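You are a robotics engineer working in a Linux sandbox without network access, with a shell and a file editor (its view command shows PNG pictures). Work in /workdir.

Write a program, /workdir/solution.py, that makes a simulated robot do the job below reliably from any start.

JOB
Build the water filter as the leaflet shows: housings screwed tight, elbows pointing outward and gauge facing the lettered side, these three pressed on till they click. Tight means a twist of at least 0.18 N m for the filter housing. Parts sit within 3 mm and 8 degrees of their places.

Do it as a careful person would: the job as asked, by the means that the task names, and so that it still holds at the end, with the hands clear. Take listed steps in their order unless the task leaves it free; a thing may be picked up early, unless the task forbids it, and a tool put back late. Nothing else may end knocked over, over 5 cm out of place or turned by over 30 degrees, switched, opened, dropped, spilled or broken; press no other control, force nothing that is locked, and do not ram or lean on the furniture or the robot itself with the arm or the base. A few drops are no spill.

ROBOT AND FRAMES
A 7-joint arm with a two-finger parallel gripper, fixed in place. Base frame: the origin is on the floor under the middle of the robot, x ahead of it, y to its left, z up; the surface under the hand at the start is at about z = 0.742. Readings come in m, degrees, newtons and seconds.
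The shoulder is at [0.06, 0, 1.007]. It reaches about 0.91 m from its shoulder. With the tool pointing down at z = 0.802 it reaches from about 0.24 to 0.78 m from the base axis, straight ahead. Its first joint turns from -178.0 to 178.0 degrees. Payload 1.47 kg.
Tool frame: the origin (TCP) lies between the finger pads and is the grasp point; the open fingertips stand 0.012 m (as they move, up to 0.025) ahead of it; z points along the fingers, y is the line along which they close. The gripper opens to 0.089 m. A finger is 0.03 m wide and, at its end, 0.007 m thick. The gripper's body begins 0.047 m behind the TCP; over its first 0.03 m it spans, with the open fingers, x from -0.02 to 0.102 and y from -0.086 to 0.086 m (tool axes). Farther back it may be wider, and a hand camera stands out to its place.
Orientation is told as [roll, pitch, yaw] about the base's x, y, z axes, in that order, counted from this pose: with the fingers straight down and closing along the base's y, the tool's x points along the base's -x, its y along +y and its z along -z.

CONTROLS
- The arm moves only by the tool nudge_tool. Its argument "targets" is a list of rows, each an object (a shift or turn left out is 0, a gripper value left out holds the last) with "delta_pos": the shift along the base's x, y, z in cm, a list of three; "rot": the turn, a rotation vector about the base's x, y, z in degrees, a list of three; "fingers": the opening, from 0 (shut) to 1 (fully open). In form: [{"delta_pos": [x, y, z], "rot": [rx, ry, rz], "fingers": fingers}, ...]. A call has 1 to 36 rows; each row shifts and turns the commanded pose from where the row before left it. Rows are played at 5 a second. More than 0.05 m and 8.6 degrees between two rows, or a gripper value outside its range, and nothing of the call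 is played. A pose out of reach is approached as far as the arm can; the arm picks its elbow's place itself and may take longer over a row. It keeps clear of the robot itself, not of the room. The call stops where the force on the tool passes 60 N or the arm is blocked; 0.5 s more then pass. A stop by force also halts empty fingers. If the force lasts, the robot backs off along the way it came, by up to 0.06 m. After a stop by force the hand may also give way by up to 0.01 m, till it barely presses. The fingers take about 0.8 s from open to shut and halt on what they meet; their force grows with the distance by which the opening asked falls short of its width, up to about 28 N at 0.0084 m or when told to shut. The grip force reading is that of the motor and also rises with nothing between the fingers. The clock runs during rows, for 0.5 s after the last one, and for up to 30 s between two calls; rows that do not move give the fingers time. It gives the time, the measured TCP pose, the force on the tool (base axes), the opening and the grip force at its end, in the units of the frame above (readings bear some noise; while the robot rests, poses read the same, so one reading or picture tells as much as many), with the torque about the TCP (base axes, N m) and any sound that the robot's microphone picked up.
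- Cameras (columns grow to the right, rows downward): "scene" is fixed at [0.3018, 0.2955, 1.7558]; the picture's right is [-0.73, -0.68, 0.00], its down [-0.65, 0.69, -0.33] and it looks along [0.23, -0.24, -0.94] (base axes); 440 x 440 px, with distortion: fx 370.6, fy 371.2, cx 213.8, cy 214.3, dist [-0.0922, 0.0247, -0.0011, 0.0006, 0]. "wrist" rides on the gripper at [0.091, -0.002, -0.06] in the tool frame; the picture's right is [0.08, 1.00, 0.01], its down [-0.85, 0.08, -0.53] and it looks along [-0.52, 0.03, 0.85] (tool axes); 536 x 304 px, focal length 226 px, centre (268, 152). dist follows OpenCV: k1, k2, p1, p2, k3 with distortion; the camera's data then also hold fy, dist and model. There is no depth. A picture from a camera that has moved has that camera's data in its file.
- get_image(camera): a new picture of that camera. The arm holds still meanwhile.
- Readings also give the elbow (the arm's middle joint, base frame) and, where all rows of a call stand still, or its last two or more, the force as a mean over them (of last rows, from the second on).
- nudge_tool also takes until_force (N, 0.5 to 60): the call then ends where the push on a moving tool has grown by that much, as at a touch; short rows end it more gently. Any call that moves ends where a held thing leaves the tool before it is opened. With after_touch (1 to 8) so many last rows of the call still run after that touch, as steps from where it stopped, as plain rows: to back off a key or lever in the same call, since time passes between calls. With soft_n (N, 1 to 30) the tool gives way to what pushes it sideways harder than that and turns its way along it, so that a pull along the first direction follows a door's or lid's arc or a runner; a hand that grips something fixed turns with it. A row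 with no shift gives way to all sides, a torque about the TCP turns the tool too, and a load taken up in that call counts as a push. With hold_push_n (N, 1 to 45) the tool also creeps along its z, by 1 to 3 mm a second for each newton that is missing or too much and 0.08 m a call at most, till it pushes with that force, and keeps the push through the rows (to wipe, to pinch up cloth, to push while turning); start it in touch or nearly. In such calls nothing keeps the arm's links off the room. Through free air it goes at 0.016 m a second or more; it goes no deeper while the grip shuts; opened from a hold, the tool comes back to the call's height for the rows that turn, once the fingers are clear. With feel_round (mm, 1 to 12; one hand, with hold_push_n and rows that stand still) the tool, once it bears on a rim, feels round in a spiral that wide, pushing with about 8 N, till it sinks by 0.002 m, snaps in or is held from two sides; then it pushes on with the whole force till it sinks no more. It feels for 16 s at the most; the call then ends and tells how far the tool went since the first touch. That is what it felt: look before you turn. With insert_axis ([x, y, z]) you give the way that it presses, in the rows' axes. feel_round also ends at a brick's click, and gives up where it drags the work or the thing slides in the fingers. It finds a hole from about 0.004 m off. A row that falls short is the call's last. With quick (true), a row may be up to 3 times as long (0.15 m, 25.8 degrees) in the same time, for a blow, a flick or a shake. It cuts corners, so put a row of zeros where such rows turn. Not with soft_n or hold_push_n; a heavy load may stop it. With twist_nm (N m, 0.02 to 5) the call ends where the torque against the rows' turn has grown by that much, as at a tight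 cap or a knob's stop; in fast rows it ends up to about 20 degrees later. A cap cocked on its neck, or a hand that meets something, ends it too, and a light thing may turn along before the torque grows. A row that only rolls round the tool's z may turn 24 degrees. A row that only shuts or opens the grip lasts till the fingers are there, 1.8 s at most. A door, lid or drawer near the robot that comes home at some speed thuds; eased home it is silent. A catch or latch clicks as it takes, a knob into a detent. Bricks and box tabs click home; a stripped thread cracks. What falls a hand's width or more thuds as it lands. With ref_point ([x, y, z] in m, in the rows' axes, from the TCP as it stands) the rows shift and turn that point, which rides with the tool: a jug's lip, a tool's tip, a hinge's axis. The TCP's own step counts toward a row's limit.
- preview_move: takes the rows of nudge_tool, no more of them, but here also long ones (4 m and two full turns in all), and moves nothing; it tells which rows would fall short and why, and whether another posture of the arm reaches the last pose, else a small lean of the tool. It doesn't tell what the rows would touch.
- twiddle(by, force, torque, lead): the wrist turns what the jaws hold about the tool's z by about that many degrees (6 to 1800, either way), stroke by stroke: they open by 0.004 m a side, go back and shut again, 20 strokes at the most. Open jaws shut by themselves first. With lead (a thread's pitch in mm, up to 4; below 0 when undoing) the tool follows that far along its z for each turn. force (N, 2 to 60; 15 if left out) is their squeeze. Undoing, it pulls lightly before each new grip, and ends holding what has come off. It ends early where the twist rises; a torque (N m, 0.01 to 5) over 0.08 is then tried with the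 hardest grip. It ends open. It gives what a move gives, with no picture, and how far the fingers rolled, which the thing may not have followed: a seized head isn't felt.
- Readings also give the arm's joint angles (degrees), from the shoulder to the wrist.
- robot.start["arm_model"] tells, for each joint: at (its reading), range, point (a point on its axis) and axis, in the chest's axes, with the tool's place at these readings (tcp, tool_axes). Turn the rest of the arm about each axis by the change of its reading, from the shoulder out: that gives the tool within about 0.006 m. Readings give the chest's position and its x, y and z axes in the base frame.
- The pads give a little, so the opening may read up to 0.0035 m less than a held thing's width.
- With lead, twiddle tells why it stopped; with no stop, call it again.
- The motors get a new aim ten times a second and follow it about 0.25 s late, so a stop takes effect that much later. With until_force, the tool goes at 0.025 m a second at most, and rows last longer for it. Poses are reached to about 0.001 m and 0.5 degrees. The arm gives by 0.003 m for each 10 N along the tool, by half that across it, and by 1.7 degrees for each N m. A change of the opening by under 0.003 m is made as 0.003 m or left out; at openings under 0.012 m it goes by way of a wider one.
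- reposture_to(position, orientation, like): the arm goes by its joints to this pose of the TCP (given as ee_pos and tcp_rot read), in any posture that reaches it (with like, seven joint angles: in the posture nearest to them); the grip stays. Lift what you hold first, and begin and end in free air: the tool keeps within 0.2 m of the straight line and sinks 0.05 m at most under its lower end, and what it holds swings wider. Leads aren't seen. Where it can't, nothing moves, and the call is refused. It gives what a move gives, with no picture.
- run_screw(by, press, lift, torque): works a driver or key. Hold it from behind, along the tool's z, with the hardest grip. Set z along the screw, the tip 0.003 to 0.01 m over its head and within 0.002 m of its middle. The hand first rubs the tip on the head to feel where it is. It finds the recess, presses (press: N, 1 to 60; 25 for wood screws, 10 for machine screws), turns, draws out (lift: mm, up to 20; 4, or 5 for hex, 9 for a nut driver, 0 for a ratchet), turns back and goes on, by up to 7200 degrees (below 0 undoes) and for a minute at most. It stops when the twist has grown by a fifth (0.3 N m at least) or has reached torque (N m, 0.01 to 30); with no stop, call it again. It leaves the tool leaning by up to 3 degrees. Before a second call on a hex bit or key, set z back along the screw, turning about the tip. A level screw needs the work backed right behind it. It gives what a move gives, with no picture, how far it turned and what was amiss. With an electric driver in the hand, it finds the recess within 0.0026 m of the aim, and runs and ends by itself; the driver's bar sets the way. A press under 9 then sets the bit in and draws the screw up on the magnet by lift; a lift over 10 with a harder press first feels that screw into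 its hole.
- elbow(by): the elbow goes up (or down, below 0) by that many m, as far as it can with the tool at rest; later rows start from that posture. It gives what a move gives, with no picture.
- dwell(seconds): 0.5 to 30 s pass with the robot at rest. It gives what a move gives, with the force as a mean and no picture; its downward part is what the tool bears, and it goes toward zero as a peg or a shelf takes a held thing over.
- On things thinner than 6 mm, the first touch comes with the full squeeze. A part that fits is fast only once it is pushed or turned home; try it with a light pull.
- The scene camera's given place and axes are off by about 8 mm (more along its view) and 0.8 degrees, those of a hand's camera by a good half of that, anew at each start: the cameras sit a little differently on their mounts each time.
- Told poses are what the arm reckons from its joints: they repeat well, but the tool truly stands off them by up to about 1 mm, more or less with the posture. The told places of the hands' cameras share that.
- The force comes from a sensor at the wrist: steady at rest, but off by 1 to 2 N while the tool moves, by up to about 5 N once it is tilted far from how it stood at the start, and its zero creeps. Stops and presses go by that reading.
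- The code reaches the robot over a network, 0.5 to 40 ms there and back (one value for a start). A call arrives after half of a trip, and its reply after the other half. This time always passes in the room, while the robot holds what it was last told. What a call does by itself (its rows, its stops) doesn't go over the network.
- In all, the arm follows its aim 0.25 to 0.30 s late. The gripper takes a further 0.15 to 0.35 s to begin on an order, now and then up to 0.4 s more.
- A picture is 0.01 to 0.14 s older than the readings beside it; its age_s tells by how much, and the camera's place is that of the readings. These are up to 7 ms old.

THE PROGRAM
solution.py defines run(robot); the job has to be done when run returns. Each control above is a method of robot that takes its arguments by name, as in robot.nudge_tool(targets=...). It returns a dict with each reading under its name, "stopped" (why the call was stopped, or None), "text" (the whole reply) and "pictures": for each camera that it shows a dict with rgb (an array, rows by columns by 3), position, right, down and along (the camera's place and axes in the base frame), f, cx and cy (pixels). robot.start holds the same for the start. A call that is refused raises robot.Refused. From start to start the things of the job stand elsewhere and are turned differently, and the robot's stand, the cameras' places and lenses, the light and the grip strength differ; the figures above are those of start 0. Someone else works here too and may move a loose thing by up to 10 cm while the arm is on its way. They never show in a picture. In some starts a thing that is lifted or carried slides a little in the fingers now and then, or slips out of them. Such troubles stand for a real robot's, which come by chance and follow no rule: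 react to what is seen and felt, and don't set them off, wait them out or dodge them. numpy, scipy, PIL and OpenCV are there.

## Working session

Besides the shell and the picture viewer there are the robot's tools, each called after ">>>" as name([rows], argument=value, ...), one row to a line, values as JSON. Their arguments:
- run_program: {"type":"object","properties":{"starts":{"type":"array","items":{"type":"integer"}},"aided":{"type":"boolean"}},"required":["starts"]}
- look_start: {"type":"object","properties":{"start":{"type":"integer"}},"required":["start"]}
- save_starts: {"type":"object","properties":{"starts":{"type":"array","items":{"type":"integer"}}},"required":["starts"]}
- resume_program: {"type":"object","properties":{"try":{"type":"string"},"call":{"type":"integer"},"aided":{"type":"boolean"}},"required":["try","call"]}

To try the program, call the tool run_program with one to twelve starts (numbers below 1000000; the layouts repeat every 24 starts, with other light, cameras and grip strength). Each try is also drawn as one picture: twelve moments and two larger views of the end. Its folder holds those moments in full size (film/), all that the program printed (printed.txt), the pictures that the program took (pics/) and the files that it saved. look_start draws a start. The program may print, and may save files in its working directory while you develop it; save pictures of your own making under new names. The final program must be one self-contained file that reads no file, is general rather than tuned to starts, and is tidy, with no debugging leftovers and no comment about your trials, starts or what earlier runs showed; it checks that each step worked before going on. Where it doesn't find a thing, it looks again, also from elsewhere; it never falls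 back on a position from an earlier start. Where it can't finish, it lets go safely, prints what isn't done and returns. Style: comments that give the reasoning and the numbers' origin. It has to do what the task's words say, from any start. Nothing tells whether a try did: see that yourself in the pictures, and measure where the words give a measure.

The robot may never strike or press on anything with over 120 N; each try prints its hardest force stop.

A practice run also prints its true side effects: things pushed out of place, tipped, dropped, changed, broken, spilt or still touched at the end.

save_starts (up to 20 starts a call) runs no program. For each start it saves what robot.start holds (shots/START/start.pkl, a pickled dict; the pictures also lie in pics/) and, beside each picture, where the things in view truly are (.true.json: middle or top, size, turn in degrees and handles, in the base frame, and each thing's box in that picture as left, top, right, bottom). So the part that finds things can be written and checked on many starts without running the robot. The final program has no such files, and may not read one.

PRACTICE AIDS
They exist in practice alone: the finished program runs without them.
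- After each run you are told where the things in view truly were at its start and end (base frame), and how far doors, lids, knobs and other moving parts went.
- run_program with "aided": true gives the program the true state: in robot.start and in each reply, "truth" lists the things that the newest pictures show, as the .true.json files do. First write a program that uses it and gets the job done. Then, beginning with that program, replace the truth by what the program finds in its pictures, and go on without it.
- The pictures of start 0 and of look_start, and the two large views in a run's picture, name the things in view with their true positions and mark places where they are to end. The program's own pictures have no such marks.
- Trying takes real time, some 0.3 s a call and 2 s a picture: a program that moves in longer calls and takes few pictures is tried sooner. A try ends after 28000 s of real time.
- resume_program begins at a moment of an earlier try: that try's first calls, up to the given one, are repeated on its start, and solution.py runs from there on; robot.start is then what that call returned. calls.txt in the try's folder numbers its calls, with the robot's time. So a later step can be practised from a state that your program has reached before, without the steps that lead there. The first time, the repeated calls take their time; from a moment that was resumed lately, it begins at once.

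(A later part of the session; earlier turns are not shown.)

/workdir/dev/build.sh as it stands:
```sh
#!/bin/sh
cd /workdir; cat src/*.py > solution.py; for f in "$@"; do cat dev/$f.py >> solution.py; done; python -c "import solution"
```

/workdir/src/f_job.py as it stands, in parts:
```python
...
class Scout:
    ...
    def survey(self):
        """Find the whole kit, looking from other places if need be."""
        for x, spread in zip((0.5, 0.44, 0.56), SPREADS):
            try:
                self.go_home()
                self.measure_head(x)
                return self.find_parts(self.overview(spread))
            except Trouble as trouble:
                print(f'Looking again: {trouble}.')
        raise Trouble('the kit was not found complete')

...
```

```bash
cd /workdir && cat src/c_vision.py
```

```text
# ------------------------------------------------------------------ vision

# Hue range (degrees) and least saturation of each paint, after white balance.
PAINTS = {'red': (-32, 30, 0.35), 'green': (100, 175, 0.22), 'blue': (195, 245, 0.33),
          'orange': (5, 45, 0.4), 'brass': (20, 60, 0.35)}
# The step in log brightness (for cream: in yellowness) that is a full edge.
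STEPS = {'black': -0.4, 'hole': -0.35, 'dark': -0.12,
         'white': 0.2, 'pale': 0.15, 'bevel': 0.15, 'cream': 0.1}
# What a step the other way counts for.
REVERSED = {'white': 0.5, 'pale': 1, 'bevel': 1}
# A true match bears out 0.55 to 1 of its outline, a chance one mostly less than
# half. Where a part is expected, even a weak match will do.
WEAK, FAIR, CLEAR = 0.42, 0.5, 0.7


def ramp(value, middle, width):
    return np.clip(0.5 + (value - middle) / width, 0, 1)


def sample(image, pixels, way=cv2.INTER_LINEAR):
    """An image's values at an array of pixels of two or three dimensions."""
    pixels = np.clip(pixels, -9, 9999).astype(np.float32)
    if pixels.ndim == 2:
        return ndimage.map_coordinates(image, pixels.T[::-1], order=1, mode='nearest')
    return cv2.remap(image, pixels, None, way, borderMode=cv2.BORDER_REPLICATE)


class View:
    """A picture of the hand camera, with the hand's state at that time."""

    def __init__(self, picture, tool, opening, mount):
        self.told = pose(picture['position'], np.stack(
            [picture[k] for k in ('right', 'down', 'along')], 1))
        self.camera = self.told @ mount
        self.focal = picture['f']
        self.centre = np.array([picture['cx'], picture['cy']]) - 0.5
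        self.tool, self.opening = tool, opening
        self.rgb = picture['rgb'].astype(np.float32)
        # Table, trays and head are grey or white and fill most of any view.
        some = self.rgb[::4, ::4].reshape(-1, 3)
        some = some[(some.min(1) > 0.6 * some.max(1)) & (some.min(1) > 40)
                    & (some.max(1) < 245)]
        if len(some):
            self.rgb /= np.median(some / some.mean(1, keepdims=True), 0)
        self.soft = cv2.GaussianBlur(self.rgb, (0, 0), 0.6)
        self.hue = cv2.cvtColor(self.soft, cv2.COLOR_RGB2HSV)[..., 0]
        self.least, self.most = self.soft.min(2), self.soft.max(2)
        # The 10 keeps the grain in dark places from passing for colour.
        self.saturation = (self.most - self.least) / (self.most + 10)
        self.tints = {}

    @property
    def eye(self):
        return self.camera[:3, 3]

    def project(self, points):
        p = (points - self.eye) @ self.camera[:3, :3]
        return self.centre + self.focal * p[..., :2] / np.maximum(p[..., 2:], 1e-4)

    def sees(self, points):
        """Which points are in the picture and not behind a finger."""
        pixels = self.project(points)
        free = ((pixels > 2) & (pixels < np.array(self.hue.shape[::-1]) - 3)).all(-1)
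        start = (self.eye - self.tool[:3, 3]) @ self.tool[:3, :3]
        way = (points - self.eye) @ self.tool[:3, :3] + 1e-9
        for box in finger_boxes(self.opening):
            ends = (np.sort(box, 0) + [[-0.6 * MM], [0.6 * MM]] - start)[:, None] / way
            free &= ends.min(0).max(1) > np.minimum(ends.max(0).min(1), 1)
        return free

    def tint(self, colour):
        """An image that rises by about 1 on entering the given colour."""
        if colour not in self.tints:
            if colour in PAINTS:
                first, last, weak = PAINTS[colour]
                off = abs(wrap(self.hue - (first + last) / 2))
                # In the hand's shadow a paint keeps only half of that saturation.
                image = (ramp(off, (last - first) / 2, -10)
                         * np.maximum(3 * self.saturation / weak - 0.5, 0))
            elif colour == 'cream':
                image = np.log(self.soft + 10) @ [0.5, 0.5, -1] / STEPS[colour]
            else:
                light = self.most if colour in ('black', 'hole') else self.least
                image = np.log(light + 10) / STEPS[colour]
            self.tints[colour] = image.astype(np.float32)
        return self.tints[colour]

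    def patches(self, colour, distance):
        """A mask of where a part of this colour may be."""
        tint = self.tint(colour)
        if colour in PAINTS:
            return tint > 2.2
        # The unpainted colours only count against what lies some 25 mm around.
        size = int(0.05 * self.focal / distance)
        ground = cv2.morphologyEx(tint, cv2.MORPH_OPEN, np.ones((size, size)))
        return ndimage.binary_opening((tint - ground > 1.2) & (self.saturation < 0.3),
                                      iterations=max(1, size // 16))

    def contrast(self, colours, inner, outer):
        """0 to 1: how well each pair of pixels straddles an edge of its colour."""
        out = np.zeros(inner.shape[:-1])
        for index in np.unique(colours):
            rows, colour = colours == index, COLOURS[index]
            tint = self.tint(colour)
            # Shade alone can halve a paint's saturation; that is not an edge.
            factor = 1.6 if colour in PAINTS else 1
            step = sample(tint, inner[rows]) - factor * sample(tint, outer[rows])
            out[rows] = np.clip(step, 0, 1) + REVERSED.get(colour, 0) * np.clip(-step, 0, 1)
            if colour in ('black', 'white', 'pale', 'bevel'):
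                out[rows] *= ramp(sample(self.saturation, inner[rows]), 0.35, -0.2)
        return out

    def outline(self, shape, frame):
        """The visible outline of a shape at `frame` (which includes its scale):
        own points, pixels, outward image normals and colours."""
        points, out, colours = shape.outline(apply(np.linalg.inv(frame), self.eye))
        keep = self.sees(apply(frame, points))
        points, out = points[keep], out[keep]
        pixels = self.project(apply(frame, points))
        along = np.cross(out, points - apply(np.linalg.inv(frame), self.eye))
        along = unit(self.project(apply(frame, points + 0.1 * unit(along))) - pixels)
        normals = self.project(apply(frame, points + 0.1 * out)) - pixels
        normals -= along * (normals * along).sum(1, keepdims=True)
        return points, pixels, unit(normals), colours[keep]

    def find_edges(self, shape, frame, reach):
        """Pair the outline with the picture's edges up to `reach` pixels off:
        own points, edge pixels, normals and weights."""
        points, pixels, normals, colours = self.outline(shape, frame)
        if not len(points):
            return points, pixels, normals, np.zeros(0)
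        steps = np.arange(-reach - 2, reach + 2.01, 0.2)
        across = normals[:, None]
        line = pixels[:, None] + steps[:, None] * across
        slope = np.linalg.norm(ndimage.gaussian_filter1d(
            sample(self.rgb, line, cv2.INTER_CUBIC), 3, axis=1, order=1), axis=2) / 0.2
        peak = ((slope >= np.roll(slope, 1, 1)) & (slope > np.roll(slope, -1, 1))
                & (abs(steps) <= reach))
        weight = (peak * slope / (slope + 10)
                  * self.contrast(colours, line - 1.5 * across, line + 1.5 * across))
        # Where a bevel shows its edge depends on the light, by about 1 mm.
        weight[colours == COLOURS.index('bevel')] *= 0.05
        best = np.arange(len(points)), (weight * np.exp(-0.5 * (steps / reach) ** 2)).argmax(1)
        return points, line[best], normals, weight[best]


def tally(shape, frame, size, views, shifts=np.zeros((1, 3)), margin=0.0):
    """How much of a shape's outline the pictures bear out, for each shift, and
    how much there is. `margin` (m) widens the test for a coarse search."""
    total, count = np.zeros(len(shifts)), 0
    for view in views:
        points, _, normals, colours = view.outline(shape, scaled(frame, size))
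        if not len(points):
            continue
        pixels = view.project(apply(scaled(frame, size), points)[:, None] + shifts)
        distance = np.linalg.norm(frame[:3, 3] - view.eye)
        across = max(1.5, max(margin, 1.3 * MM) * view.focal / distance) * normals[:, None]
        # Shaded white proves little, as any edge will do for it.
        weight = np.where(colours >= COLOURS.index('pale'), 0.4, 1.0)
        total += weight @ view.contrast(colours, pixels - across, pixels + across)
        count += weight.sum()
    return total, count


def agreement(*arguments, **options):
    """The tally as a share; a few points in sight are not enough for a high one."""
    total, count = tally(*arguments, **options)
    return total / max(count, 15)


def fit(shape, frame, size, views, slack, about=None, reach=5.0):
    """Move a shape onto its edges in the pictures; gives pose and agreement.
    slack is how far it is expected to be off: three shifts (mm) and three
    turns (degrees) in the frame `about`, by default base axes at its origin."""
    about = pose(frame[:3, 3]) if about is None else about
    local = np.linalg.inv(about) @ frame

    def moved(x):
        x = x * slack
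        return about @ pose(x[:3] * MM, spin(x[3:])) @ local

    def misses(x, pairs):
        at = scaled(moved(x), size)
        return np.concatenate([((view.project(apply(at, points)) - edges) * normals).sum(1)
                               for view, (points, edges, normals, _) in zip(views, pairs)])

    x = np.zeros(6)
    for span in np.geomspace(reach, 1.5, 6):
        pairs = [view.find_edges(shape, scaled(moved(x), size), span) for view in views]
        strength = np.concatenate([pair[3] for pair in pairs])
        miss = misses(x, pairs)
        slopes = np.stack([misses(x + 0.01 * e, pairs) - miss for e in np.eye(6)], 1) / 0.01
        step = np.zeros(6)
        for tolerance in span * np.array([1, 0.5, 0.3, 0.3]):
            weighted = slopes.T * strength / (1 + ((miss + slopes @ step) / tolerance) ** 2)
            step = -np.linalg.solve(weighted @ slopes + np.eye(6), weighted @ miss + x)
        x += step
    return moved(x), agreement(shape, moved(x), size, views)[0]


def refit(shape, frame, size, views, slack, about=None):
    """As fit, for a shape that may be too far off for its edges to catch:
    shifts of up to three times the slack are tried first, and so are turns."""
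    about = pose(frame[:3, 3]) if about is None else about

    def ladder(slacks, step):
        rungs = [step * np.arange(-n, n + 1) for n in 3 * np.array(slacks) // step]
        return np.array(list(itertools.product(*rungs))) @ about[:3, :3].T

    shifts, pivot, guesses = ladder(slack[:3], 2) * MM, about[:3, 3], []
    for vector in ladder(slack[3:], 7):
        turned = pose(pivot, spin(vector)) @ shifted(frame, -pivot)
        scores = agreement(shape, turned, size, views, shifts, 1.5 * MM)
        guesses.append((scores.max(), shifted(turned, shifts[scores.argmax()])))
    near = fit(shape, frame, size, views, slack, about)
    far = fit(shape, max(guesses, key=lambda g: g[0])[1], size, views, slack, about)
    return far if far[1] > near[1] + 0.1 else near


def right_way_round(kind, frame, size, views):
    """A part's pose or its twin. They differ in what one of them shows and the
    other does not, such as the dial's face; each such edge speaks for its
    pose if it is there and against it if it is not."""
    if kind.twin is None:
        return frame

    def evidence(candidate):
        total, count = tally(kind.shape, candidate, size, views)
        return total[0] - 0.45 * count

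    twin = frame @ pose(kind.twin[:3, 3] * size, kind.twin[:3, :3])
    return twin if evidence(twin) > evidence(frame) + 3 else frame


def nearest(views, point):
    """The three views that see a point best."""
    return sorted(views, key=lambda v: np.linalg.norm(v.eye - point) - v.sees(point[None])[0])[:3]


def washer_height(view, seat):
    """How many mm a washer is over its seat, or None if it isn't round the spigot.
    It slides all the way down unless it hangs cocked on the spigot's tip, and
    from there it covers a part of the collar's rim."""
    ring, rim = (np.mean(sample(view.tint('red'), view.project(apply(seat, points))) > 1.2)
                 for points in (circle(11, 8.5, 36), circle(22, COLLAR_TOP, 36)))
    if rim > 0.08:
        return SPIGOT_TOP - 10 if ring > 0.3 else None
    return 0.0 if ring > 0.6 else None      # the spigot hides a quarter of the ring


def resting(kind, axes, size):
    """The pose of a part that lies turned by `axes` on the plane z = 0."""
    return pose(-UP * size * (kind.shape.hull @ axes[2]).min(), axes)


def apart(found):
    """Of (agreement, pose) pairs those that no better one overlaps, the best first."""
    best = []
    for score, frame in sorted(found, key=lambda f: -f[0]):
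        if all(gap(frame, other) > 0.022 for _, other in best):
            best.append((score, frame))
    return best


def search(kind, size, views, spots, rests):
    """All places among `spots` (points of the ground) where a part may rest in
    one of the given ways, as (agreement, pose), the best first."""
    if not len(spots):
        return []
    guesses = []
    for axes, (colour, key) in itertools.product(rests, kind.keys):
        rest = resting(kind, axes, size)
        key = apply(scaled(rest, size), key)
        points = spots + key[2] * UP
        votes, seen = np.zeros(len(points)), np.zeros(len(points))
        for view in views:
            mask = view.patches(colour, 1.2 * (view.eye[2] - points[0, 2]))
            visible = view.sees(points)
            votes += visible * sample(mask.astype(np.float32), view.project(points))
            seen += visible
        points = points[votes > np.maximum(0.5, 0.55 * seen)]
        # Within a 3 cm cell a part shows the same outline, only shifted.
        cells = np.floor(points[:, :2] / 0.03) @ [1, 1000]
        turns = [0] if kind.side is None and abs(axes[2, 2]) > 0.9 else range(0, 360, 15)
        for cell in np.unique(cells):
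            group = points[cells == cell]
            middle = group.mean(0)
            near = nearest(views, middle)
            for yaw in turns:
                frame = pose(middle, turn('z', yaw)) @ shifted(rest, -key)
                scores = agreement(kind.shape, frame, size, near, group - middle, 2.5 * MM)
                guesses.append((scores.max(), shifted(frame, group[scores.argmax()] - middle),
                                near))
    found, tried = [], []
    for score, frame, near in sorted(guesses, key=lambda g: -g[0]):
        if score > 0.3 and len(tried) < 20 and sum(gap(frame, t) < 0.02 for t in tried) < 4:
            tried.append(frame)
            # A lying part may have an end on a rim.
            slack = (5, 5, 1, 0, 0, 15) if lean(frame) < 10 else (5, 5, 2, 5, 5, 15)
            frame, score = fit(kind.shape, frame, size, near, slack)
            if score > FAIR:
                found.append((score, right_way_round(kind, frame, size, near)))
    return apart(found)


def search_any_way(kind, size, views, spots):
    """As search, for a part that may have fallen. With more ways to match by
    chance, a lying part has to match a little better."""
    lying = [(score - 0.04, frame) for score, frame in search(kind, size, views, spots, kind.rests)]
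    return apart(search(kind, size, views, spots, [UPRIGHT]) + lying)


def dot_places(view, height):
    """Round marks of a dot's size on a white ground, in the plane at `height`."""
    step = 1.25 * MM
    line = np.arange(-0.35, 0.35, step)
    grid = np.stack(np.broadcast_arrays(view.eye[0] + line[:, None],
                                        view.eye[1] + line, height), -1)
    plan = sample(view.tint('dark'), view.project(grid))
    steps = []
    for a in np.arange(12) * np.pi / 6:
        ring = [np.roll(plan, np.round(r * MM / step * np.array([np.cos(a), np.sin(a)]))
                        .astype(int), (0, 1)) for r in (6, 7.5, 11.5)]
        steps.append(np.clip(np.maximum(ring[0], ring[1]) - ring[2], -3, 3))
    # Darker than the ground in every direction, and evenly so.
    roundness = cv2.GaussianBlur(np.min(steps, 0) + np.mean(steps, 0), (0, 0), 1)
    peaks = (roundness == ndimage.maximum_filter(roundness, 13)) & (roundness > 1)
    return grid[peaks][np.argsort(-roundness[peaks])[:16]]


def find_head(view, shape, height):
    """The head in one picture, from any two dots: (agreement, pose, size)."""
    guesses = []
    for a, b in itertools.permutations(dot_places(view, height), 2):
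        for first, second in itertools.combinations(DOTS, 2):
            size = np.linalg.norm(b - a) / (second - first)[0]
            if 0.82 * MM < size < 1.2 * MM:
                frame = pose(a, turn('z', bearing(b - a))) @ pose(-size * first)
                guesses.append((agreement(shape, frame, size, [view], margin=2 * MM)[0],
                                frame, size))
    found = [(0.0, None, None)]
    for _, frame, size in sorted(guesses, key=lambda g: -g[0])[:4]:
        frame, score = fit(shape, frame, size, [view], (5, 5, 5, 0.7, 0.7, 3), reach=4)
        found.append((score, frame, size))
    return max(found, key=lambda f: f[0])


def calibrate(sightings, top):
    """The camera's true seat on the hand, and the head's pose and size, from
    (view, pose, size) sightings of the head from several sides and the
    height at which its top face was felt."""
    pairs = [view.find_edges(HEAD, scaled(frame, size), 1.5)
             for view, frame, size in sightings]
    _, first, first_size = sightings[-1]

    def unpack(x):
        return (pose(x[:3] * MM, spin(x[3:6])),
                pose(first[:3, 3] + x[6:9] * MM, turn('z', bearing(first[:3, 0]) + x[9])),
                first_size * (1 + x[10] / 100))

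    def misses(x):
        mount, head, size = unpack(x)
        # The seat is off by some 5 mm and 0.5 degrees, each told pose by 0.3 mm
        # (weighted up, since the errors along an edge are not independent).
        out = [x[:3] / 5, x[3:6] / 0.5, np.repeat([*x[11:], (head[2, 3] - top) / MM], 16)]
        for (view, _, _), (points, edges, normals, weight), error in zip(
                sightings, pairs, x[11:].reshape(-1, 3)):
            view.camera = view.told @ mount
            pixels = view.project(apply(scaled(head, size), points) + error * MM)
            out.append(((pixels - edges) * normals).sum(1) * np.sqrt(weight))
        return np.concatenate(out)

    x = least_squares(misses, np.zeros(11 + 3 * len(sightings))).x
    return unpack(least_squares(misses, x, loss='soft_l1', f_scale=0.5).x)


def shade(views, shape, frame, points, colour):
    """The median pixel over those of a shape's points where `colour` shows."""
    pixels = []
    for view in views:
        first = shape.colour_at(apply(np.linalg.inv(frame), view.eye), points)
        bare = apply(frame, points[first == COLOURS.index(colour)])
        columns, rows = view.project(bare[view.sees(bare)]).round().astype(int).T
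        pixels.append(view.soft[rows, columns])
    return np.median(np.vstack(pixels), 0)


def colour_names(shades):
    """Of three shades the darkest is black; orange holds less blue than cream."""
    black = np.argmin(np.max(shades, 1))
    orange = min((i for i in range(3) if i != black), key=lambda i: shades[i][2] / shades[i][0])
    return [{black: 'black', orange: 'orange'}.get(i, 'cream') for i in range(3)]


def find_tray(views, inside):
    """The corners of the tray around a point at its rim's height. Going
    outward, each side is a straight step from the dark rim to the table."""
    out = np.arange(0.04, 0.3, 2 * MM)
    fan = np.stack(np.broadcast_arrays(out[:, None], np.linspace(-0.08, 0.08, 11), 0), -1)
    sides = []
    for yaw in range(360):
        points = apply(pose(inside, turn('z', yaw)), fan)
        steps = []
        for view in views:
            light = sample(view.tint('pale'), view.project(points))
            seen = view.sees(points.reshape(-1, 3)).reshape(light.shape)
            # From outside, the rim's outer wall would pass for more rim.
            seen[out < (view.eye - inside) @ turn('z', yaw)[:, 0] - 0.03] = False
            steps.append(np.clip(light[2:] - light[:-2], -4, 4) * seen[2:] * seen[:-2])
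        profile = np.percentile(np.sum(steps, 0), 35, axis=1)
        # The first strong step counts; the head's edge may follow it.
        first = np.argmax(profile > 0.45 * profile.max())
        peak = first + profile[first:first + 3].argmax()
        sides.append((profile[peak], out[1 + peak]))
    strength, distance = np.reshape(sides, (4, 90, 2)).T
    yaw = strength.sum(1).argmax()
    a, b, c, d = distance[yaw]
    return apply(pose(inside, turn('z', yaw)), [[a, b, 0], [-c, b, 0], [-c, -d, 0], [a, -d, 0]])
```

```bash
cd /workdir && cat src/e_bench.py
```

```text
# ------------------------------------------------------------------- bench

@dataclass(eq=False)
class Part:
    kind: Kind
    pose: np.ndarray            # where it was last known to be
    seat: np.ndarray = None     # its seat on the head, while it is there
    fast: bool = False          # screwed or clicked on: lifting it would lift the head
    lost: bool = False          # it has fallen, or was not where it was thought to be

    @property
    def stands(self):
        return lean(self.pose) < 15


class Relief:
    """The heights of what stands on the table, on a grid."""

    STEP, CORNER, CELLS = 2.5 * MM, np.array([0.1, -0.8]), (360, 640)

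    def __init__(self, table):
        self.height = np.full(self.CELLS, table, np.float32)
        self.widened = {}

    def cells(self, points):
        cells = np.round((points[:, :2] - self.CORNER) / self.STEP)
        return np.clip(cells, 0, np.subtract(self.CELLS, 1)).astype(np.int32)

    def points(self):
        places = self.CORNER + self.STEP * np.indices(self.CELLS).reshape(2, -1).T
        return np.c_[places, self.height.ravel()]

    def add(self, points):
        """Fill the points' convex hull up to the highest of them."""
        mask = np.zeros(self.CELLS, np.uint8)
        cv2.fillConvexPoly(mask, cv2.convexHull(self.cells(points)[:, ::-1].copy()), 1)
        np.maximum(self.height, points[:, 2].max(), out=self.height, where=mask > 0)

    def under(self, points, margin=0.0):
        """The greatest height within `margin` of each point."""
        if margin not in self.widened:
            width = 2 * round(margin / self.STEP) + 1
            self.widened[margin] = cv2.dilate(
                self.height, cv2.getStructuringElement(cv2.MORPH_ELLIPSE, (width, width)))
        return self.widened[margin][tuple(self.cells(points).T)]

    def shortfall(self, points, margin):
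        """How far the points have to rise to be clear."""
        return (self.under(points, margin) - points[:, 2]).max()

    def room(self, points):
        """The level distance by which the points are clear, in coarse steps."""
        return next((margin for margin in (0.04, 0.02, 0.01, 0.005, 0.0025)
                     if self.shortfall(points, margin) < 0), 0)


class Bench:
    """What is known of the table: the head, the trays and the parts."""

    def __init__(self, head, size):
        self.head, self.size = head, size
        self.table = head[2, 3] - HEAD_HEIGHT * size
        self.trays, self.parts = [], []
        self.bumps = []         # places where a finger has met something unseen

    def on_head(self, seat):
        """The pose of a seat, which is given in the head's millimetres."""
        return self.head @ pose(seat[:3, 3] * self.size, seat[:3, :3])

    def levelled(self, frame):
        """A pose of the head, set flat on the table."""
        return pose((*frame[:2, 3], self.head[2, 3]), turn('z', bearing(frame[:3, 0])))

    def move_head(self, frame):
        self.head = self.levelled(frame)
        for part in self.parts:
            if part.seat is not None:
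                part.pose = self.on_head(part.seat)

    def hull(self, part):
        return apply(scaled(part.pose, self.size), part.kind.shape.hull)

    def uppermost(self):
        """The mounted parts that no other covers."""
        mounted = [part for part in self.parts if part.seat is not None]
        mounted.sort(key=lambda part: self.hull(part)[:, 2].max())
        return list({tuple(part.seat[:2, 3]): part for part in mounted}.values())

    def neighbours(self, frame, reach, but=None):
        """The parts near a frame, as (shape, pose in that frame's millimetres)."""
        back = np.linalg.inv(scaled(frame, self.size))
        return [(part.kind.shape, back @ scaled(part.pose, self.size)) for part in self.parts
                if part is not but and not part.lost and gap(part.pose, frame) < reach]

    def seen_head(self):
        """The head's shape, less what the parts hide."""
        return HEAD.covered_by(self.neighbours(self.head, 0.18))

    def seen(self, part):
        """A part's shape, less what the head and other parts hide."""
        head = np.linalg.inv(scaled(part.pose, self.size)) @ scaled(self.head, self.size)
        others = self.neighbours(part.pose, 0.12, part)
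        return part.kind.shape.covered_by([(FITTINGS, head), *others])

    def ground(self):
        """The relief of all that a part can rest on."""
        relief = Relief(self.table)
        for corners in self.trays:
            relief.add(corners - (TRAY_RIM - TRAY_FLOOR) * UP)
        relief.add(apply(scaled(self.head, self.size), CORNERS))
        return relief

    def on_tray(self, frame):
        return abs(self.ground().under(frame[None, :3, 3])[0] - self.table - TRAY_FLOOR) < MM

    def spots(self):
        """The free places on and around the trays and the head. While a tray is
        still unknown, it may be anywhere."""
        if len(self.trays) < 2:
            spots = Relief(self.table + TRAY_FLOOR).points()
            spots = spots[(abs(spots - self.head[:3, 3]) < (0.3, 0.55, 1)).all(1)]
        else:
            spots, corners = self.ground().points(), np.vstack(self.trays)
            around = abs(spots - corners.mean(0)) < np.ptp(corners, axis=0) / 2 + (0.1, 0.06, 1)
            spots = spots[around.all(1) & (self.behind(spots) < 0)]
        taken = Relief(0.0)
        for part in self.parts:
            if not part.lost:
                taken.add(self.hull(part))
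        # Nearer than the arm's least reach there is only the robot itself.
        return spots[(taken.under(spots) == 0) & (spots[:, 0] > 0.24)]

    def relief(self, without=()):
        """The relief of all that the hand has to keep clear of."""
        relief, head = self.ground(), scaled(self.head, self.size)
        for corners in self.trays:
            for a, b, c in zip(np.roll(corners, 1, 0), corners, np.roll(corners, -1, 0)):
                # The rim is 6 mm thick, and its bends cut off the corners.
                inward, onward = unit(a - b), unit(c - b)
                relief.add(np.array([b, c, c + 0.006 * inward, b + 0.006 * inward]))
                relief.add(np.array([b, b + 0.024 * inward, b + 0.024 * onward]))
        for piece in FITTINGS.solids:
            relief.add(apply(head, Shape([piece]).hull))
        for points in self.bumps:
            relief.add(points)
        for part in self.parts:
            if part not in without:
                for piece in part.kind.shape.solids:
                    relief.add(apply(scaled(part.pose, self.size), Shape([piece]).hull))
        return relief

    def overhang(self, points):
        """How far points reach into where the wall may be. The table's right
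        end stands against it, at least 15 mm past the tray."""
        return max(0.0, np.vstack(self.trays)[:, 1].min() - 0.015 - points[:, 1].min())

    def behind(self, points):
        """How far points reach into where the leaflet may be. It stands at least
        2 cm behind the trays' far corners and leans back by 1 in 4 or more."""
        a, b = (corners[corners[:, 0].argmax()] for corners in self.trays)
        back = unit(np.cross(a - b, UP)) * np.sign(a[1] - b[1])
        return (points - a) @ (back - UP / 4) - 0.02

    def cost(self, tool, opening, relief):
        """How awkward a pose of the hand is."""
        if strain(tool) > AWKWARD:
            return np.inf
        points = apply(tool, hand_points(round(opening, 3)))
        room = relief.room(np.vstack([points, wrist_points(tool, 0.06)]))
        beyond = self.overhang(points) + max(0.0, self.behind(points).max()) / 3
        return strain(tool) + beyond / MM + (0.012 / room if room else np.inf)


# ---------------------------------------------------------------- planning

AWKWARD = 12        # the greatest cost that is tried
PLAY = 0.014        # by how much the fingers open wider than what they take
TILTS = (0, 8, -8, 16, -16, 24, -28)    # farther down, the camera would meet the table
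FLATTEST = 62       # the tilt past which the wrist would meet the table

# The tool's pose in the part's frame, the part's width between the pads, and
# the way in which the part is to rest when it is put down again.
Grip = namedtuple('Grip', 'tool width rest')


def strain(tool):
    """What a pose costs in reach, in lean and in turning of the wrist. The arm is
    straight with the wrist 0.648 m from the shoulder. A hand that is laid over
    has to be far out and point away from the robot, or the elbow swings down."""
    reach = np.linalg.norm(wrist_at(shifted(tool, 0.05 * UP)) - SHOULDER)
    least, easy_turn = (0.16, 140) if lean(tool) > 140 else (0.29, 15)
    if not least < reach < 0.636:
        return np.inf
    return (max(0.0, reach - 0.6, least + 0.05 - reach) / 0.01 + min(2.0, (180 - lean(tool)) / 15)
            + (wrist_angle(tool) / easy_turn) ** 2)


def cheapest(options, cost):
    """The option of least cost, or None if all are too awkward."""
    costs = [cost(option) for option in options]
    return options[np.argmin(costs)] if min(costs, default=np.inf) < AWKWARD else None


def grip_at(kind, size, tips, axes, rest):
    """The grip with the fingertips at `tips`, centred on what is between the pads."""
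    x, y, z = ((size * kind.shape.hull - tips) @ axes).T
    across = y[(abs(x) < HALF_FINGER) & (z > -0.025) & (z < 0.002)]
    width, middle = np.ptp(across), (across.min() + across.max()) / 2
    return Grip(pose(tips + axes @ [0, middle, -tip_reach(width)], axes), width, rest)


def standing_grips(kind, size, sides, tilts):
    """Grips on a standing part, with the camera toward its bearings `sides`."""
    grips = []
    # A low part can be taken off centre, which keeps the fingers off a tray's rim.
    offsets = (0, 7 * MM, -7 * MM) if kind.tips < 5 else (0,)
    for side, tilt, offset in itertools.product(sides, tilts, offsets):
        # A tilted finger's lower corner is the one at the fingertips' height.
        height = kind.tips * size + HALF_FINGER * abs(np.sin(np.radians(tilt)))
        if kind.height * size - height + offset * np.tan(np.radians(tilt)) > 4.5 * MM:
            tips = turn('z', side) @ [offset, 0, height]
            grips.append(grip_at(kind, size, tips, hand_axes(side, tilt), UPRIGHT))
    return grips


def lying_grips(kind, size, axes, righting):
    """Grips across the axis of a part that does not stand. One that is
    `righting` has the camera toward the part's top, since only the camera's
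    side of the hand can be raised far. It gains a quarter turn at the most."""
    down, fallen = -axes[2], lean(axes)
    waist = kind.waist * size * UP
    height = (size * kind.shape.hull @ down).max() - waist @ down
    ways = [(side, fallen) for side in (range(0, 360, 30) if fallen > 150 else [bearing(down)])]
    if not righting:
        ways.append((bearing(down) + 180, -fallen))
    tilts = [tilt for tilt in TILTS if not righting or min(fallen, 90) + tilt <= FLATTEST]
    grips = []
    for (side, angle), tilt, deepest in itertools.product(ways, tilts, (0.012, 0.005)):
        depth = min(deepest, height - 1.5 * MM - HALF_FINGER * abs(np.sin(np.radians(tilt))))
        raised = turn('y', 90) @ turn('z', -side) if fallen > 150 else UPRIGHT
        grips.append(grip_at(kind, size, waist + depth * down, hand_axes(side, angle + tilt),
                             raised if righting else axes))
    return grips


def useful_grips(kind, size, axes):
    """Grips that mount a standing part, or that raise a fallen one."""
    if lean(axes) > 15:
        return lying_grips(kind, size, axes, righting=True)
    if kind.side is None:
        return standing_grips(kind, size, range(0, 360, 10), (0, 8, -8, 16, 24))
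    # Leaning toward the camera keeps the wrist off the housings.
    return standing_grips(kind, size, [kind.side], (-8, -16))


def other_grips(kind, size, axes):
    """Grips that only serve to put a part somewhere better."""
    if lean(axes) > 15:
        return lying_grips(kind, size, axes, righting=False)
    sides = range(0, 360, 10 if kind.side is None else 90)
    return standing_grips(kind, size, sides, (*TILTS, 36))


def plan_grip(bench, part, grips, over=None, without=()):
    """The best of the grips or None; with it, the hand has to reach `over` too."""
    relief = bench.relief([part, *without])

    def cost(grip):
        tips = apply(grip.tool, tip_reach(grip.width) * UP)
        off_centre = np.linalg.norm(tips[:2]) / 0.01 if part.kind.tips < 5 else 0
        then = 0 if over is None else strain(facing(part.kind, over, grip) @ grip.tool)
        return bench.cost(part.pose @ grip.tool, grip.width + PLAY, relief) + off_centre + then / 2

    return cheapest(grips(part.kind, bench.size, part.pose[:3, :3]), cost)


def in_the_way(bench, part):
    """The loose parts but for which the hand could get at a part."""
    loose = [p for p in bench.parts if p.seat is None and not p.lost and p is not part]
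    grip = plan_grip(bench, part, other_grips, without=loose)
    if not grip:
        return []
    hand = apply(part.pose @ grip.tool, hand_points(round(grip.width + PLAY, 3)))
    return [other for other in loose
            if not bench.relief([p for p in bench.parts if p is not other]).room(hand)]


def facing(kind, seat, grip):
    """A round part's seat is turned so that the camera is behind the head,
    which leaves the last joint in the middle of its range."""
    return yawed(seat, 90 - heading_of(grip.tool)) if kind.side is None else seat


def plan_parking(bench, part, grip, away_from=None):
    """Where on a tray to put a held part so that it is easy to take again, or None."""
    kind, relief = part.kind, bench.relief(without=[part])
    rest, floor = resting(kind, grip.rest, bench.size), bench.table + TRAY_FLOOR
    then = useful_grips(kind, bench.size, grip.rest)[0]
    if kind.side is None and lean(rest) < 15:
        then = standing_grips(kind, bench.size, [heading_of(grip.tool)], [0])[0]
    spots = relief.points().reshape(*Relief.CELLS, 3)[::10, ::10].reshape(-1, 3)
    spots = spots[(abs(spots[:, 2] - floor) < MM) & (relief.under(spots, 0.02) < floor + MM)]
    if away_from:       # by the hand's half width and a housing's
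        spots = spots[np.linalg.norm(spots - bench.hull(away_from).mean(0), axis=1) > 0.15]
    # A finger's corner may stand out under a part that is laid over.
    raised = max(0.0, MM - apply(rest @ grip.tool, hand_points(round(grip.width, 3)))[:, 2].min())

    def cost(place):
        room = relief.room(apply(scaled(place, bench.size), kind.shape.hull) + MM * UP)
        if not room:
            return np.inf
        return (bench.cost(shifted(place @ grip.tool, raised * UP), grip.width + PLAY, relief)
                + bench.cost(place @ then.tool, then.width + PLAY, relief)
                + 0.02 / room + gap(place, part.pose) / 0.1) / 3

    return cheapest([pose(spot, turn('z', yaw)) @ rest
                     for spot in spots for yaw in range(0, 360, 15)], cost)


def plan_look(bench, relief, point, side):
    """The lowest easy pose in which the shut fingers point at a point, with the
    camera some `side` degrees round from the far side; or None."""
    outward = turn('z', bearing(point - SHOULDER))
    tools = [pose(point, outward @ turn('y', -tilt) @ hand_axes(side + more)) @ pose(-distance * UP)
             for tilt in (0, 15, 30) for more in (0, -30, 30) for distance in (0.1, 0.16, 0.22)]
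    return cheapest(tools, lambda tool: bench.cost(shifted(tool, -0.025 * UP), 0, relief)
                    + 15 * (tool[2, 3] - point[2]) + abs(wrap(wrist_angle(tool) + side)) / 30)


def plan_dragging(bench, part, opening):
    """The pose that puts one fingertip on a hemmed-in part, and the shift that
    draws the part into the open."""
    relief, hull = bench.relief(without=[part]), bench.hull(part)
    top = np.array([*(hull.min(0) + hull.max(0))[:2] / 2, hull[:, 2].max()])
    # Rubber clings to the tray as it does to the pad, so the finger's corner
    # is hooked into the washer's hole.
    tilt, corner = (25, -HALF_FINGER) if part.kind is WASHER else (0, 0)
    tip = pose((-corner, -opening / 2 - 0.0035, -tip_reach(opening)))
    tool = cheapest([pose(top, hand_axes(heading, tilt)) @ tip for heading in range(0, 360, 10)],
                    lambda tool: bench.cost(shifted(tool, 3 * MM * UP), opening, relief))
    low = np.ptp(hull[:, 2]) < np.ptp(hull[:, :2], axis=0).max() or lean(part.pose) > 45
    if tool is None or not low:     # a tall part would tip over
        raise Trouble(f'there is no room to take the {part.kind.name}')
    free = ndimage.distance_transform_edt(relief.height < hull[:, 2].min() + 3 * MM)
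    shift = max(circle(0.03, 0, 16), key=lambda shift: np.minimum(
        free[tuple(relief.cells(top + np.outer([0.3, 0.6, 1], shift)).T)], 24).sum()
        - 50 * np.linalg.norm(top + shift - bench.head[:3, 3]))
    return tool, shift
```

```bash
cd /workdir && cp -r src keep/src_028 && python - <<'E'
p='src/f_job.py'; s=open(p).read()
old="""    except Trouble as trouble:
        left = ', '.join"""
new="""    except (Trouble, ValueError) as trouble:    # the latter: a fit with nothing to go by
        left = ', '.join"""
assert s.count(old)==1
open(p,'w').write(s.replace(old,new))
E
dev/build.sh && python dev/lint.py; wc solution.py; awk 'length>100' solution.py | head; grep -n -i -E "truth|debug|open\(|pickle|trial|start [0-9]|runs?/" solution.py; grep -n "print(" solution.py; tail -15 solution.py
```

```text
 1950 11409 91469 solution.py
1473:                print(f'Looking again: {trouble}.')
1929:                print(f'Trying again: {trouble}.')
1936:        print('Not done: the hand could not be taken clear.')
1945:        print('The filter is built.')
1948:        print(f'Not done: {trouble}. Still to mount: {left}.')
        print('Not done: the hand could not be taken clear.')


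def run(robot):
    builder = Builder(robot)
    steps = leaflet(CARTRIDGES.values())
    try:
        steps = leaflet(builder.survey())
        builder.build(steps)
        print('The filter is built.')
    except (Trouble, ValueError) as trouble:    # the latter: a fit with nothing to go by
        left = ', '.join(step.kind.name for step in steps if not step.done)
        print(f'Not done: {trouble}. Still to mount: {left}.')
    finally:
        builder.stand_clear()
```

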